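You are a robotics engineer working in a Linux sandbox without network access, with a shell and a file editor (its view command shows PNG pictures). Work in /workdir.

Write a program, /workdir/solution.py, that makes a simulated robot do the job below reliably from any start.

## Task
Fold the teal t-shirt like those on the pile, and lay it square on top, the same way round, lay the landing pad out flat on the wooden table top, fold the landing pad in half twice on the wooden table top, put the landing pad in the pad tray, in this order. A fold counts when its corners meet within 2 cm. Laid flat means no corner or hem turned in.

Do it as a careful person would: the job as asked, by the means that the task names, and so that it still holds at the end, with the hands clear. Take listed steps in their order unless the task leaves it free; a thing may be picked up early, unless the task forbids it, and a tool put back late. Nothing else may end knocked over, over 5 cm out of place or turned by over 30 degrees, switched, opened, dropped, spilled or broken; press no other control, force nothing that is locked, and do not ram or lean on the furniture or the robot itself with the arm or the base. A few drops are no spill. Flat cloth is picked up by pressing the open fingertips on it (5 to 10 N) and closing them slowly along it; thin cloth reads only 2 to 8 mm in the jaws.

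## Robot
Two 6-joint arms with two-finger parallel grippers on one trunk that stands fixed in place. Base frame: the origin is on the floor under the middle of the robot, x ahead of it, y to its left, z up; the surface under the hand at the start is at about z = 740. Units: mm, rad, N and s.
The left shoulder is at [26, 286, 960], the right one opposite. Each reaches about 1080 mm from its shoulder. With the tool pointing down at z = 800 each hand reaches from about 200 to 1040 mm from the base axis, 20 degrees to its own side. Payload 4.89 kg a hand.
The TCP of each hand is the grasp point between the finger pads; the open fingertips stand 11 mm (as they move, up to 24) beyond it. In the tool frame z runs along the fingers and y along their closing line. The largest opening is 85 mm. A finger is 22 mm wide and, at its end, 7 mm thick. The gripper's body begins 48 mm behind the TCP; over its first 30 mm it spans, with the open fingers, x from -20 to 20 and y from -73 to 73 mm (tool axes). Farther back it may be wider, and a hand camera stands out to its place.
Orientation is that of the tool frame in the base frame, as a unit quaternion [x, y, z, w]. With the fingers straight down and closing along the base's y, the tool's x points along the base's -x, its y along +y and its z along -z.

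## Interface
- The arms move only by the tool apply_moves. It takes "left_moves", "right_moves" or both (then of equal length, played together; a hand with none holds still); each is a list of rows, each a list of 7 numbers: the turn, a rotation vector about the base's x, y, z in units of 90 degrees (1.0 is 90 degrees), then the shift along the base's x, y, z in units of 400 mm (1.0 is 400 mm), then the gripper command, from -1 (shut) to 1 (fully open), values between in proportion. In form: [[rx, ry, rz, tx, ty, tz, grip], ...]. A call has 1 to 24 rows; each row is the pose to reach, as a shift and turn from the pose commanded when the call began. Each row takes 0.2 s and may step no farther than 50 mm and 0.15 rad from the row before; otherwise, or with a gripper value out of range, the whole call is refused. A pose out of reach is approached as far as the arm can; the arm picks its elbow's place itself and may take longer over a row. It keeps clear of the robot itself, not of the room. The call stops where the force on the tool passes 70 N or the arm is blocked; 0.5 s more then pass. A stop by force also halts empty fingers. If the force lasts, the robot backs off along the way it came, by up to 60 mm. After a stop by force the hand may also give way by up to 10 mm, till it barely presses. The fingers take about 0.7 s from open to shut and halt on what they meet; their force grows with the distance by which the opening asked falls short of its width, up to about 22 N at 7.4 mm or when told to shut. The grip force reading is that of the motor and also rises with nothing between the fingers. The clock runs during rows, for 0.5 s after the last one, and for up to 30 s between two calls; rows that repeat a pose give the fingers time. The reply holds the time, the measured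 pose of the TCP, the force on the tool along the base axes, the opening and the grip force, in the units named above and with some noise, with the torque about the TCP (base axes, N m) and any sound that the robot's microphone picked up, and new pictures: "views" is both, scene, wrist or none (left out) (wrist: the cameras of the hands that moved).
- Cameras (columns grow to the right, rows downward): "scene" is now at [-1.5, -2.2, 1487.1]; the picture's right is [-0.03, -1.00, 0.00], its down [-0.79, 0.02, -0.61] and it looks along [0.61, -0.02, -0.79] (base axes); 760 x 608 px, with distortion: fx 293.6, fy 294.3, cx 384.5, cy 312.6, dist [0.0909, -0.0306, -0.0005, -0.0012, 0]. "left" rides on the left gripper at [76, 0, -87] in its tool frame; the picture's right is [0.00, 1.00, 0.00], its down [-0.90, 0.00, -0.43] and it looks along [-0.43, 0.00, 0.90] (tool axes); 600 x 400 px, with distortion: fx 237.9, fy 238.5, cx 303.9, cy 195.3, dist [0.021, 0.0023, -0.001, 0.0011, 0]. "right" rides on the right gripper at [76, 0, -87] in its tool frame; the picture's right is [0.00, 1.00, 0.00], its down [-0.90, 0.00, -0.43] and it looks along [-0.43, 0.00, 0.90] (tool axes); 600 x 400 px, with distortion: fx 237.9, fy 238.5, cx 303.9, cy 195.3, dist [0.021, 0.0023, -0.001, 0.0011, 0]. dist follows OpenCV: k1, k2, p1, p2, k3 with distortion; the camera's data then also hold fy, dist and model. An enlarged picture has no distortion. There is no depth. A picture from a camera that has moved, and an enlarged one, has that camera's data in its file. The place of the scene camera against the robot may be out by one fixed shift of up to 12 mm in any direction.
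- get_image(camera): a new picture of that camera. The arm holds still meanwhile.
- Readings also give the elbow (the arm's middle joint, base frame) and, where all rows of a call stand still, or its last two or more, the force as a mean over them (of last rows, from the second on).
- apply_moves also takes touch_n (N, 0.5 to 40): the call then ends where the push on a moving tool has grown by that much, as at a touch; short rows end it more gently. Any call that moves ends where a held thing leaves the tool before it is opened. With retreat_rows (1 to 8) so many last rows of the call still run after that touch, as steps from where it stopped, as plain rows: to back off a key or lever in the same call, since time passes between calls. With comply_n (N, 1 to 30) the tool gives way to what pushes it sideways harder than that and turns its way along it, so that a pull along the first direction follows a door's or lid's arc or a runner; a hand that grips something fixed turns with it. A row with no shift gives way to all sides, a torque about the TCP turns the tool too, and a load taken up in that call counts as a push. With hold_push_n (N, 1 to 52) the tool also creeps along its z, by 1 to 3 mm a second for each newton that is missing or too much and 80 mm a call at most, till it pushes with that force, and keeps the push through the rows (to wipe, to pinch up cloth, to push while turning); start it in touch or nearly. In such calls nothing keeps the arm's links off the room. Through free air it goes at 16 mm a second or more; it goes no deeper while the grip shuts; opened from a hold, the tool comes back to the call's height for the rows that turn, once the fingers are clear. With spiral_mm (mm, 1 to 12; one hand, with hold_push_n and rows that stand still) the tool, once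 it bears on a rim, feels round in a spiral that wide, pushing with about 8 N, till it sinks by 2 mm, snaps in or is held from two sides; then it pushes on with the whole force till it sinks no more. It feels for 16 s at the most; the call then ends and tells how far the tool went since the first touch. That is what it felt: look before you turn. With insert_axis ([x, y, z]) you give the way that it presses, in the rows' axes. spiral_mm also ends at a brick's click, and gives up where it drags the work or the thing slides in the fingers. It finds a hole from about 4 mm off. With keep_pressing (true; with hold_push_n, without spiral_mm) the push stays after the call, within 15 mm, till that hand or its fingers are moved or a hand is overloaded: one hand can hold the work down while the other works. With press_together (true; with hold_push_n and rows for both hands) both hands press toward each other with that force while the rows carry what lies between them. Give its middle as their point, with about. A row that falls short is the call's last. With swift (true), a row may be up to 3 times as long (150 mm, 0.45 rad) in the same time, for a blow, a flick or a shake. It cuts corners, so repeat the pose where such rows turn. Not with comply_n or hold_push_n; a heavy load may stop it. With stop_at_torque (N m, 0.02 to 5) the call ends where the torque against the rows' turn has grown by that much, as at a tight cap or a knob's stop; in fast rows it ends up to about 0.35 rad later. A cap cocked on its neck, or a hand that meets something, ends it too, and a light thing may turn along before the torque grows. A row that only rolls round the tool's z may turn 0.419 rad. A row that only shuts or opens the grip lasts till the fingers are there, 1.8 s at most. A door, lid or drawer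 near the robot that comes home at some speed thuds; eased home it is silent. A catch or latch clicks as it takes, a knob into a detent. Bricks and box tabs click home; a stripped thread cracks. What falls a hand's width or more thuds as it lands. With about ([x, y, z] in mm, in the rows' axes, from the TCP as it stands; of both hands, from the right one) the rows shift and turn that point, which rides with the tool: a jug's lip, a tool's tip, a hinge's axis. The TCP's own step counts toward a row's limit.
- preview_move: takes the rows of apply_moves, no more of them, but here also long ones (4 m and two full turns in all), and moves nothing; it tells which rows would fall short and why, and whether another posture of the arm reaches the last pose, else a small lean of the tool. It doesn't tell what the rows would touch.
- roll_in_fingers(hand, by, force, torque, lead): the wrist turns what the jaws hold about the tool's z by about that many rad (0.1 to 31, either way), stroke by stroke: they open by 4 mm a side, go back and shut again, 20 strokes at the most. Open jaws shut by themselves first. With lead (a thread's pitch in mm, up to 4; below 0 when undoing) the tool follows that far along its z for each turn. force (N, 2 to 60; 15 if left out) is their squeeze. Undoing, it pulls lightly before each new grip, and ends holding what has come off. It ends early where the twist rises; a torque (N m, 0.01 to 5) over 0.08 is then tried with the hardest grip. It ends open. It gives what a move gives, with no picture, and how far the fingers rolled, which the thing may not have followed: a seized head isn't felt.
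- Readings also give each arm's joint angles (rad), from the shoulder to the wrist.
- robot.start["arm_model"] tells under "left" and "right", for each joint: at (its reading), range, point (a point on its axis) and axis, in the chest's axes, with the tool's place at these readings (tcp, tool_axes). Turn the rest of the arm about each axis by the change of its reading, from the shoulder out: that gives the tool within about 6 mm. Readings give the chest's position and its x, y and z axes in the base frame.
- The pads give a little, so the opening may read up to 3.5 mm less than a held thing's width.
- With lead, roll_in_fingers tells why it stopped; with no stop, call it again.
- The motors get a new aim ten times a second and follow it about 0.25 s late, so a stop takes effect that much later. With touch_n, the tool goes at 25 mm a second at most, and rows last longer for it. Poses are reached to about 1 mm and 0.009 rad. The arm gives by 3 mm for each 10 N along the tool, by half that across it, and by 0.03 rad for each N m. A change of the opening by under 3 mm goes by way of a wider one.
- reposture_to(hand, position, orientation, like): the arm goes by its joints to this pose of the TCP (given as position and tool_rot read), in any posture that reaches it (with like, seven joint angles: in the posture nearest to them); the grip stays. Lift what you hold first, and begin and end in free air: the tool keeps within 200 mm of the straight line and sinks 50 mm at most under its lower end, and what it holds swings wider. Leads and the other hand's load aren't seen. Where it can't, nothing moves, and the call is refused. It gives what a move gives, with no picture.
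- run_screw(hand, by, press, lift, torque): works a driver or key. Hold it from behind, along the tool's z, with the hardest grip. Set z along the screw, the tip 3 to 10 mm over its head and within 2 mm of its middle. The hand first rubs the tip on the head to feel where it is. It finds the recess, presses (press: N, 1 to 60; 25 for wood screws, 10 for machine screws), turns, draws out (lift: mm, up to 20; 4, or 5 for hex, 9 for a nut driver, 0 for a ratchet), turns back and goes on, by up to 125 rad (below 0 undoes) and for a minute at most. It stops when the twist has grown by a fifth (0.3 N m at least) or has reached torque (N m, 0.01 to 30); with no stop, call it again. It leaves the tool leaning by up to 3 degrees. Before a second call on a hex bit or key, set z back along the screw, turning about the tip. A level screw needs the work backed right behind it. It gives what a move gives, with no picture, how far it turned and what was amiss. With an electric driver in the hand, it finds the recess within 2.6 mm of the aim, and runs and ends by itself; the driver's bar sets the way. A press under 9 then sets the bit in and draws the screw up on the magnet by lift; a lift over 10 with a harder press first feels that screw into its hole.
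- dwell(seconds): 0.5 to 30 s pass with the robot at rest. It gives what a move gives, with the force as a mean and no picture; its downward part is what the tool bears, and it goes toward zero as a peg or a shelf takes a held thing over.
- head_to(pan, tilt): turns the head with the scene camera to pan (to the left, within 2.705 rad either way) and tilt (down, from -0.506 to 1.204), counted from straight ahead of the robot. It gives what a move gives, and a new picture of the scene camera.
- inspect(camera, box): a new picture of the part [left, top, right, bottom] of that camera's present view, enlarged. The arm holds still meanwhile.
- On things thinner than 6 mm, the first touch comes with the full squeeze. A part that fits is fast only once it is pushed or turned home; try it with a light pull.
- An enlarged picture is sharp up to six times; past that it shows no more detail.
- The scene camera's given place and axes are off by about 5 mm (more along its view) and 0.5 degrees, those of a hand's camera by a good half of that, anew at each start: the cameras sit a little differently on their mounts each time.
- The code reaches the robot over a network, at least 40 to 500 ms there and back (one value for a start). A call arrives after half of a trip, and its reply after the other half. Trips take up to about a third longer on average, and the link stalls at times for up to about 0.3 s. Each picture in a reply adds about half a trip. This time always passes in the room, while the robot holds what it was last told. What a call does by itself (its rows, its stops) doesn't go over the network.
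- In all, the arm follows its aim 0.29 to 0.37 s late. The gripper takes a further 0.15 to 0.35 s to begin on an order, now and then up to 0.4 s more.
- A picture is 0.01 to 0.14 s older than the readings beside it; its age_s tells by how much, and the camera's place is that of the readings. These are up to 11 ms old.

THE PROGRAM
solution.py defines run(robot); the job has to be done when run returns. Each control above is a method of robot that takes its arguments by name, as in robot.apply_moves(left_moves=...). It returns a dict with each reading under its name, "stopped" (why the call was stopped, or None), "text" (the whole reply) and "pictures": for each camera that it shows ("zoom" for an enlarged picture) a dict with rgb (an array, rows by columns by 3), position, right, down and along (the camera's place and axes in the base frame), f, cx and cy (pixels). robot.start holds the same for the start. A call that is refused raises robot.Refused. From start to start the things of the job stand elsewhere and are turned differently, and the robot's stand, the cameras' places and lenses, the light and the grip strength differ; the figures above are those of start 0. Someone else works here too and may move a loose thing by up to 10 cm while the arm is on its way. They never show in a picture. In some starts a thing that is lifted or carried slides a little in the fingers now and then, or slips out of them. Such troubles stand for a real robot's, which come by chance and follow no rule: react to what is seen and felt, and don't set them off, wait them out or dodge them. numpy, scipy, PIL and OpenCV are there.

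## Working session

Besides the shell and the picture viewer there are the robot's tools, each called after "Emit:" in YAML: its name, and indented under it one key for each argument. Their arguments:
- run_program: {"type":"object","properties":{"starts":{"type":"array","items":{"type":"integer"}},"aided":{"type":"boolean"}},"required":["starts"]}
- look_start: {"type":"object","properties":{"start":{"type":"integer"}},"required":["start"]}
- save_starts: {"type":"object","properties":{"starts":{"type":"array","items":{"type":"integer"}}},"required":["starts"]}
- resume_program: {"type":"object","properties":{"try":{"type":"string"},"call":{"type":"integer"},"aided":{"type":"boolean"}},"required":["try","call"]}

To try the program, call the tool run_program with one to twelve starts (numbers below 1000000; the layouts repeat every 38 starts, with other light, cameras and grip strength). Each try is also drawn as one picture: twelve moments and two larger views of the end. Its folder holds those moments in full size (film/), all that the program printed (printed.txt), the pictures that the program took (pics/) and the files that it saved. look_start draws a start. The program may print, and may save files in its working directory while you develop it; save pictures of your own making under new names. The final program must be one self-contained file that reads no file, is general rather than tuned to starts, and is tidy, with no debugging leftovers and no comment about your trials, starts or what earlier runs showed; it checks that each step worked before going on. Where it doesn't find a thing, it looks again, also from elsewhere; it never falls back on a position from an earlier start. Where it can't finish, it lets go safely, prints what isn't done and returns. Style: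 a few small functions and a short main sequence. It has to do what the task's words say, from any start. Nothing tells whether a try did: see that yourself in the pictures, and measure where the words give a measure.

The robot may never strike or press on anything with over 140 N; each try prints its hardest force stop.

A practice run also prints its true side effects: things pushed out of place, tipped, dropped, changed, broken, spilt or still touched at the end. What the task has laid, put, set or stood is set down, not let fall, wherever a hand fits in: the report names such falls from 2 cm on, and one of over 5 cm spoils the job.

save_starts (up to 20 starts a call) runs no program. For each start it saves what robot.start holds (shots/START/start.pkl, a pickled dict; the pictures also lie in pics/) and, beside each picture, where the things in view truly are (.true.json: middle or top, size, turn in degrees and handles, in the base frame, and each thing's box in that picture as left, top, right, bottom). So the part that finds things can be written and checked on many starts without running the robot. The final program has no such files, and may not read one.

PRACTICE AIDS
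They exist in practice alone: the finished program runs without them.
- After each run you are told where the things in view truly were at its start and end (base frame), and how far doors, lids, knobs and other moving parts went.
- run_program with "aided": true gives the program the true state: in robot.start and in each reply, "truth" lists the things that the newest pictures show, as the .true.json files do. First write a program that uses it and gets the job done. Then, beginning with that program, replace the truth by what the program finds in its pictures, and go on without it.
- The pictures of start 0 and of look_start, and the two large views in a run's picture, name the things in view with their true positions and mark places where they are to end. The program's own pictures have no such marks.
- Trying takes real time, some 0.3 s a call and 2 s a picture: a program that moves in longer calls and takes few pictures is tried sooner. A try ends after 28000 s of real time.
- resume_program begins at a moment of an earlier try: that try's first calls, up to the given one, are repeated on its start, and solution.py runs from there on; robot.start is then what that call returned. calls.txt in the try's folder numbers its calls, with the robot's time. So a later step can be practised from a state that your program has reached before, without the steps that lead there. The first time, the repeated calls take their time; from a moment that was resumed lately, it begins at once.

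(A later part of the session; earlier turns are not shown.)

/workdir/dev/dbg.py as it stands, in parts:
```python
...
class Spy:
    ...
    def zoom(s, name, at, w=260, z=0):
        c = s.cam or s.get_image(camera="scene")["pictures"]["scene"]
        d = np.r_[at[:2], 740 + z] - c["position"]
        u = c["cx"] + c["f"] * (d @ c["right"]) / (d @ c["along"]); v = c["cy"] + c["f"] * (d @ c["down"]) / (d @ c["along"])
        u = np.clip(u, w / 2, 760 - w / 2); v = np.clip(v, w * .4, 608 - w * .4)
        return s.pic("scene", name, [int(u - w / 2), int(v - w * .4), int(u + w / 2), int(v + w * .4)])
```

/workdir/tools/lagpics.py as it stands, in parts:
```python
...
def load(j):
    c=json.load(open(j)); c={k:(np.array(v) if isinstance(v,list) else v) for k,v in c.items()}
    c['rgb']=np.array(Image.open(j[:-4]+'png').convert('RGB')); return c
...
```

View /workdir/my/end092.png

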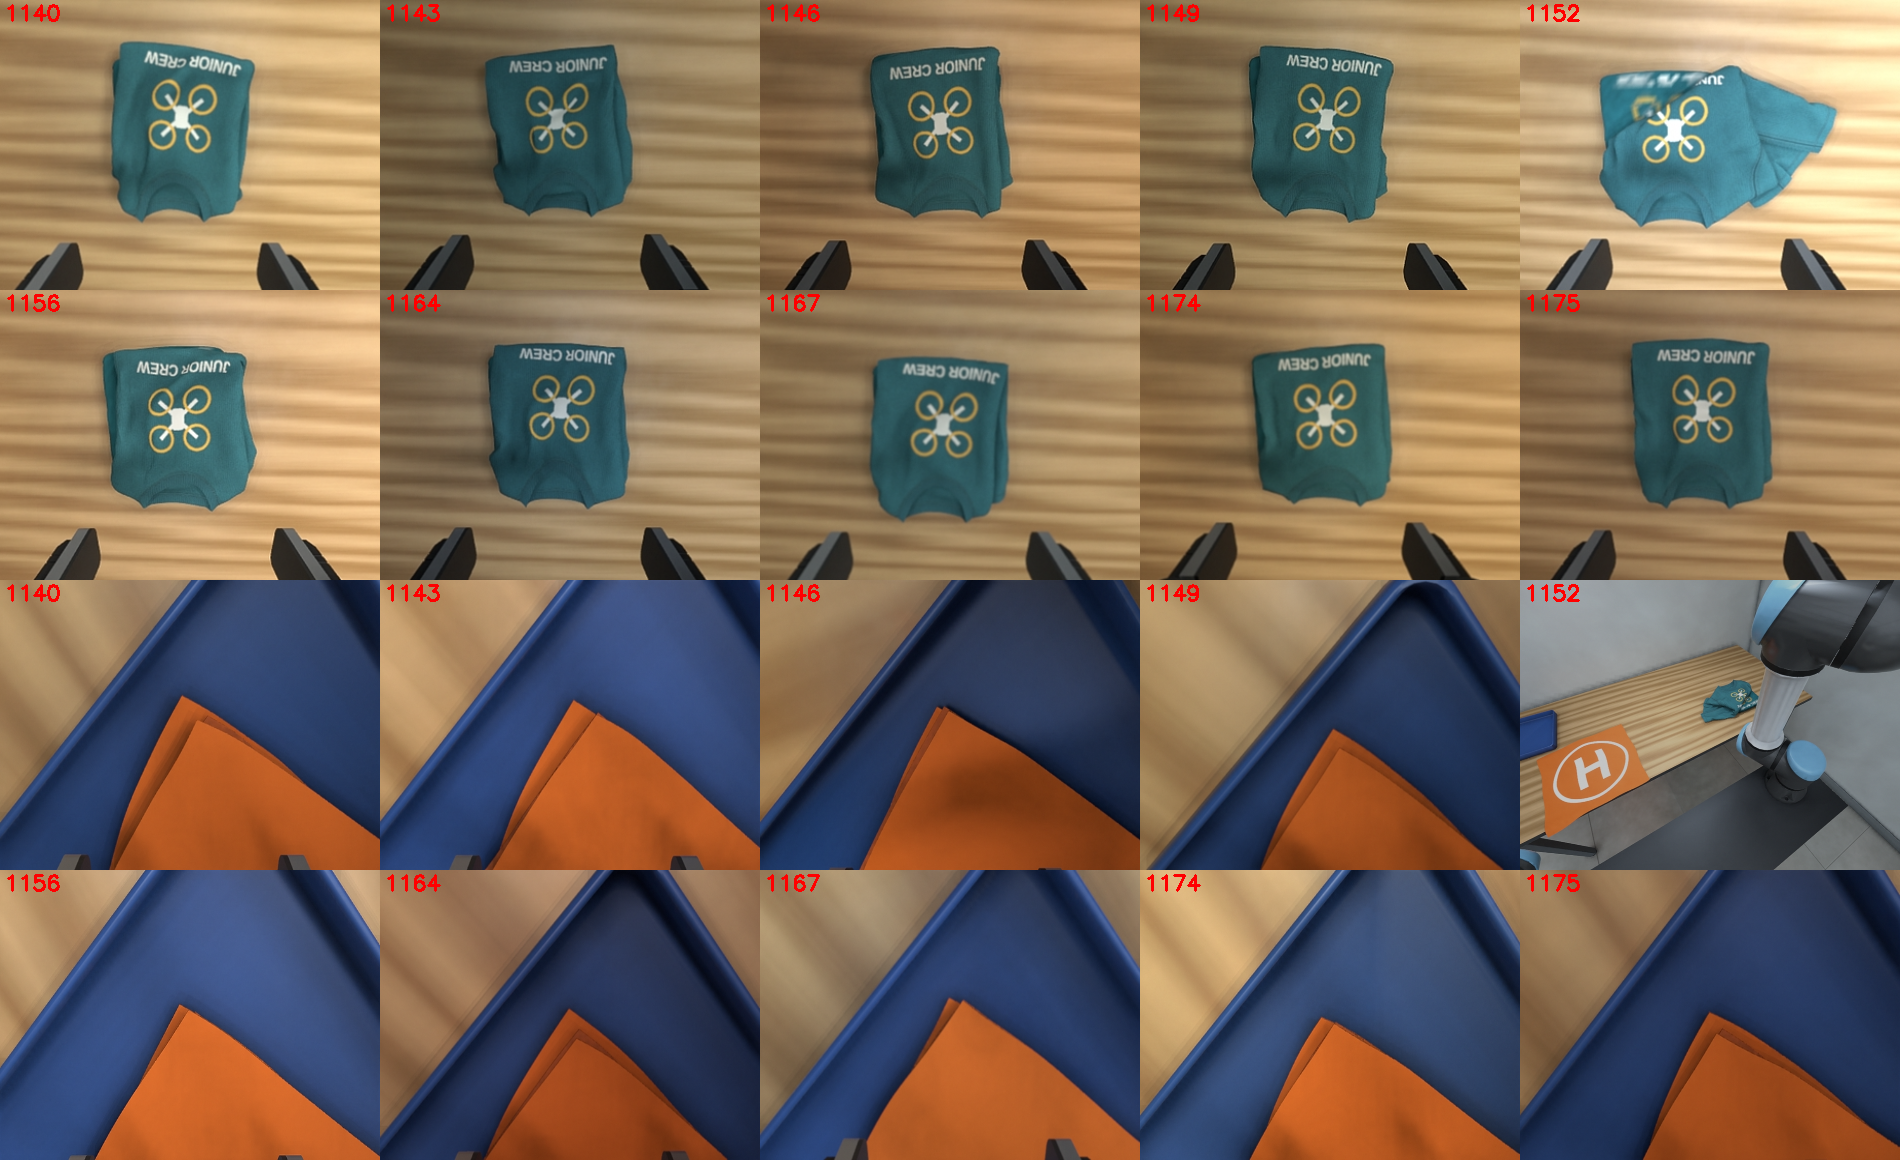

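View /workdir/runs/092_start1152/film.png

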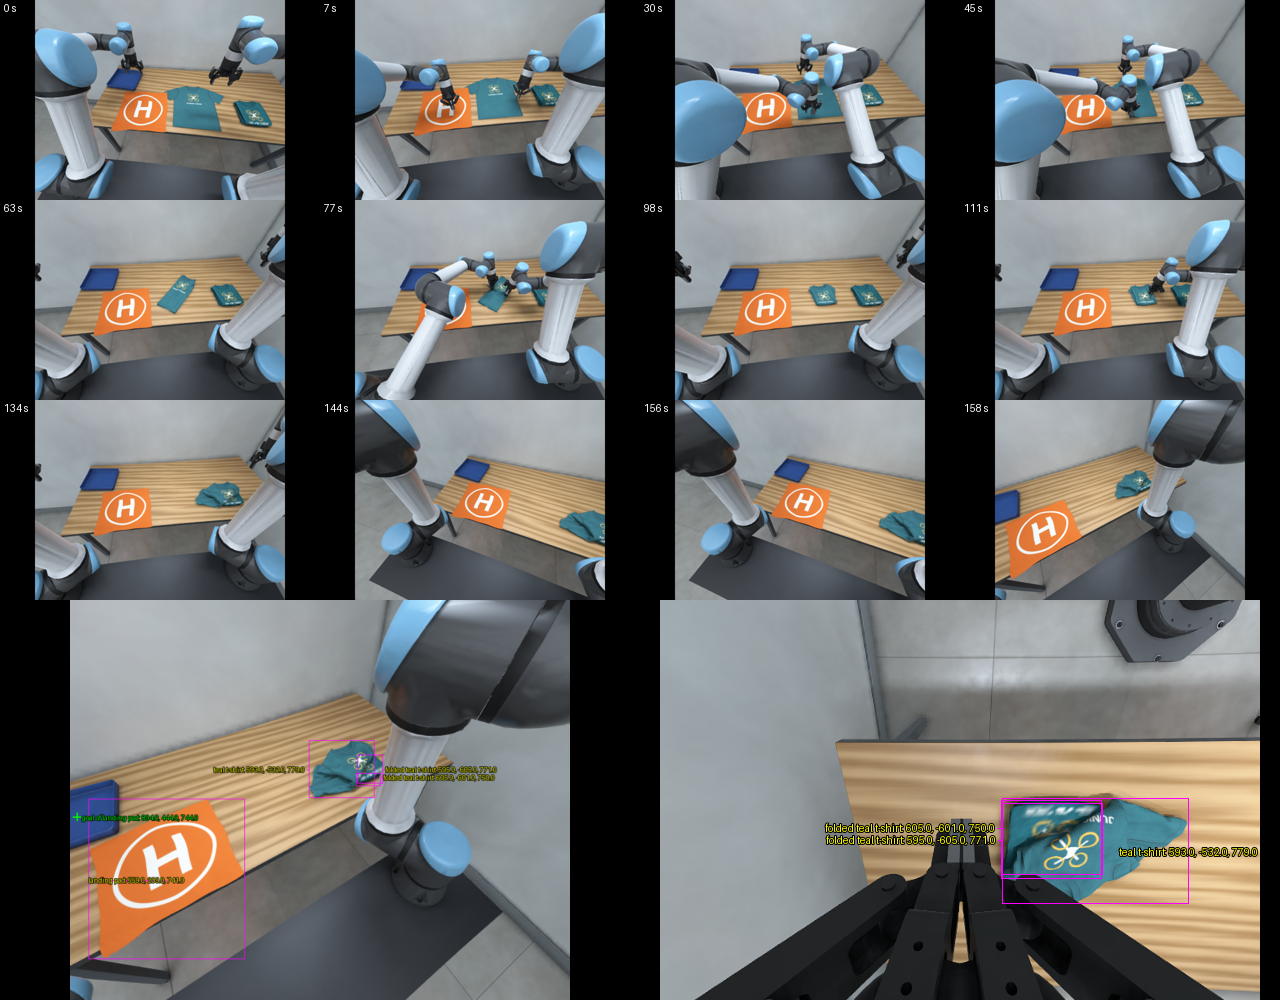

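```bash
cd /workdir; python3 - <<'E'
import glob,re,json,cv2,numpy as np
for d in sorted(glob.glob('runs/08[789]_*')+glob.glob('runs/092_*')):
    s=''.join(l.split()[3][0] for l in open(d+'/calls.txt') if len(l.split())>3 and l.split()[0].isdigit())
    m=re.search(r'iiiiaiaiai(a+)i',s[45:])
    print(d[5:8]+d[-5:], len(m.group(1)) if m else None, end=' | ')
ims=[]
for d in sorted(glob.glob('runs/092_*')):
    ps=sorted(glob.glob(d+'/pics/*zoom.png'))
    js=[json.load(open(p[:-4]+'.json')) for p in ps]
    hand=[i for i,j in enumerate(js) if j['position'][2]<1400]
    k=[i for i in hand if i>hand[0]+6]
    im=cv2.resize(cv2.imread(ps[k[0]+2]),(450,330)); cv2.putText(im,d[-4:],(4,18),0,0.6,(0,0,255),2); ims.append(im)
    if d.endswith('1152'): ex=[cv2.resize(cv2.imread(ps[k[0]+1])[0:260,240:600],(450,330)),cv2.resize(cv2.imread(ps[k[0]-6]),(450,330))]
ims+=ex
cv2.imwrite('my/packs2.png',np.vstack([np.hstack(ims[i:i+4]) for i in (0,4,8)]))
E
```

```text
087t1064 4 | 087t1065 4 | 087t1066 8 | 087t1068 8 | 087t1069 4 | 087t1070 4 | 087t1072 4 | 087t1073 8 | 087t1074 4 | 087t1075 4 | 087t1076 4 | 087t1077 4 | 088t1078 4 | 088t1079 4 | 088t1081 4 | 088t1082 4 | 088t1083 4 | 088t1084 4 | 088t1085 4 | 088t1086 4 | 088t1090 4 | 088t1092 4 | 088t1097 4 | 088t1104 4 | 089t1067 4 | 089t1071 4 | 089t1087 4 | 089t1089 4 | 089t1091 4 | 089t1093 4 | 089t1094 4 | 089t1095 4 | 089t1096 4 | 089t1100 4 | 089t1101 4 | 089t1130 4 | 092t1140 4 | 092t1143 4 | 092t1146 4 | 092t1149 4 | 092t1152 8 | 092t1156 4 | 092t1164 4 | 092t1167 4 | 092t1174 4 | 092t1175 8 | 
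```

View /workdir/my/packs2.png

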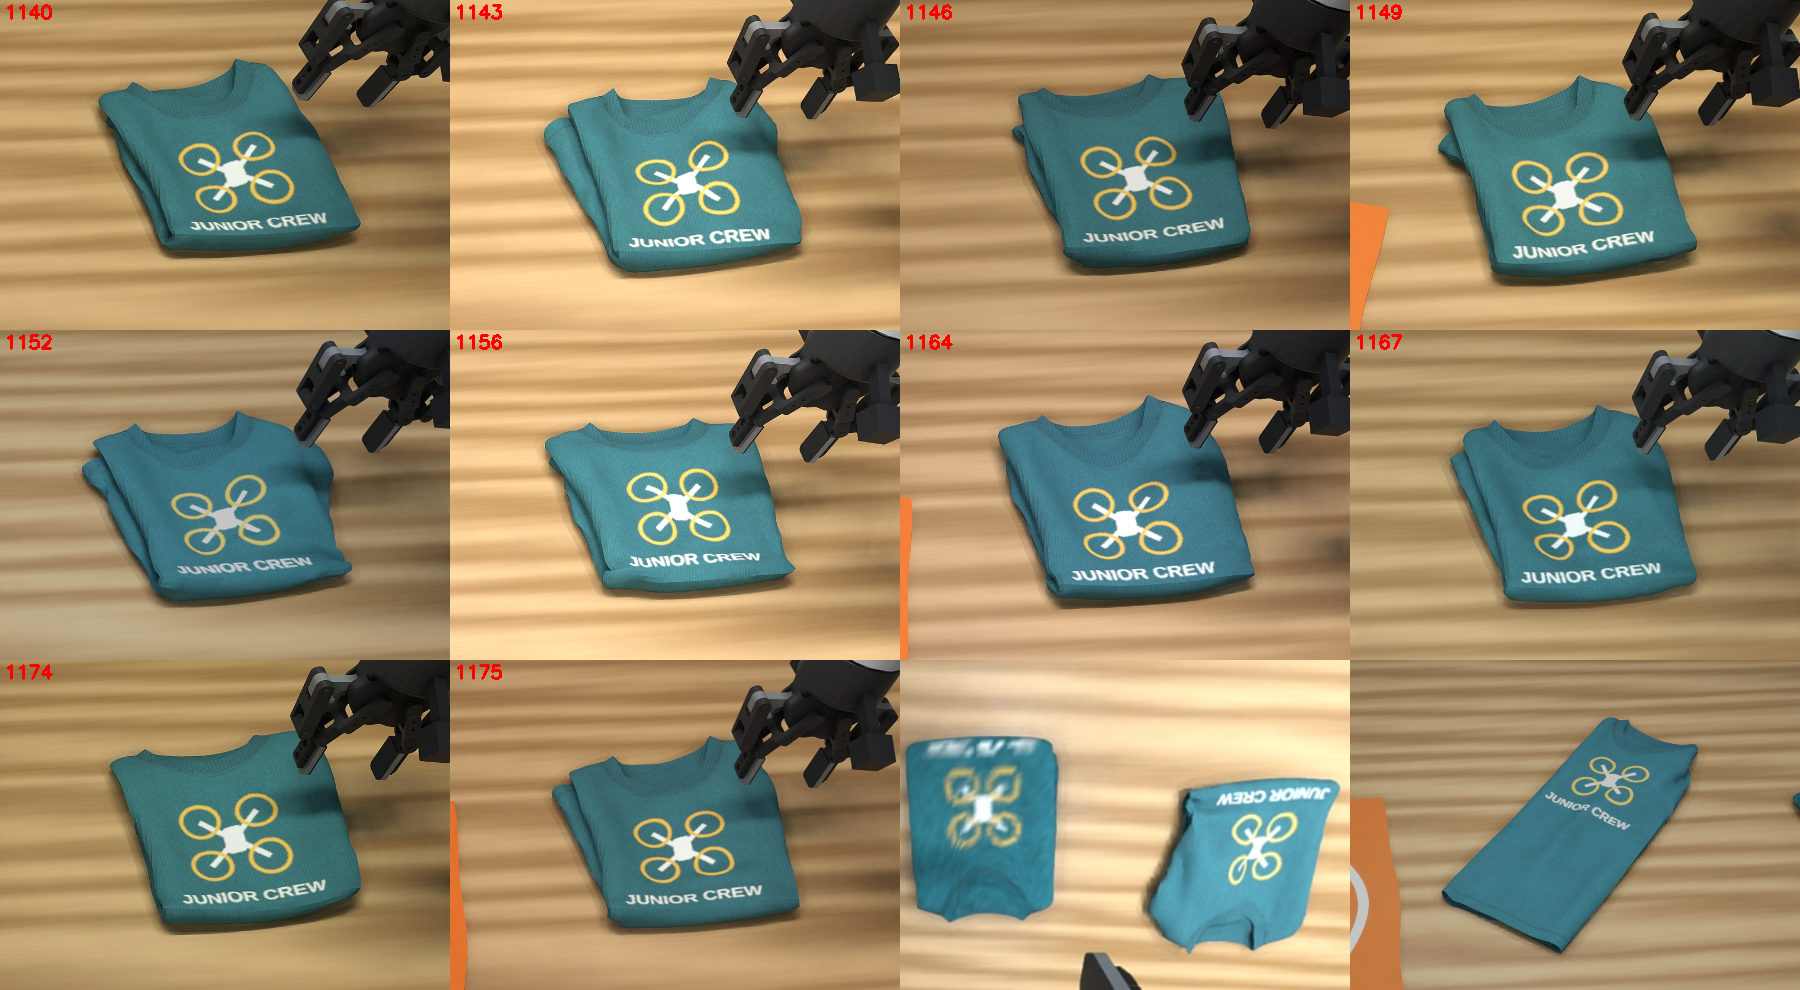

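```bash
cd /workdir; cmp solution.py runs/092_start1140/solution.py && echo "solution.py is the version tried in run 092"; grep -n -E "open\(|truth|pickle|imwrite|sleep" solution.py; grep -n "print(" solution.py
```

```text
solution.py is the version tried in run 092
704:def white_print(bench, outline):
712:    white = white_print(bench, outline)
791:    face_up = len(white_print(bench, outline)) > 80
963:            print(f"{step.__name__}: {why}")
983:        print("The job is done.")
985:        print(f"Gave up, as {why}. Not done: {'; '.join(to_do)}.")
```

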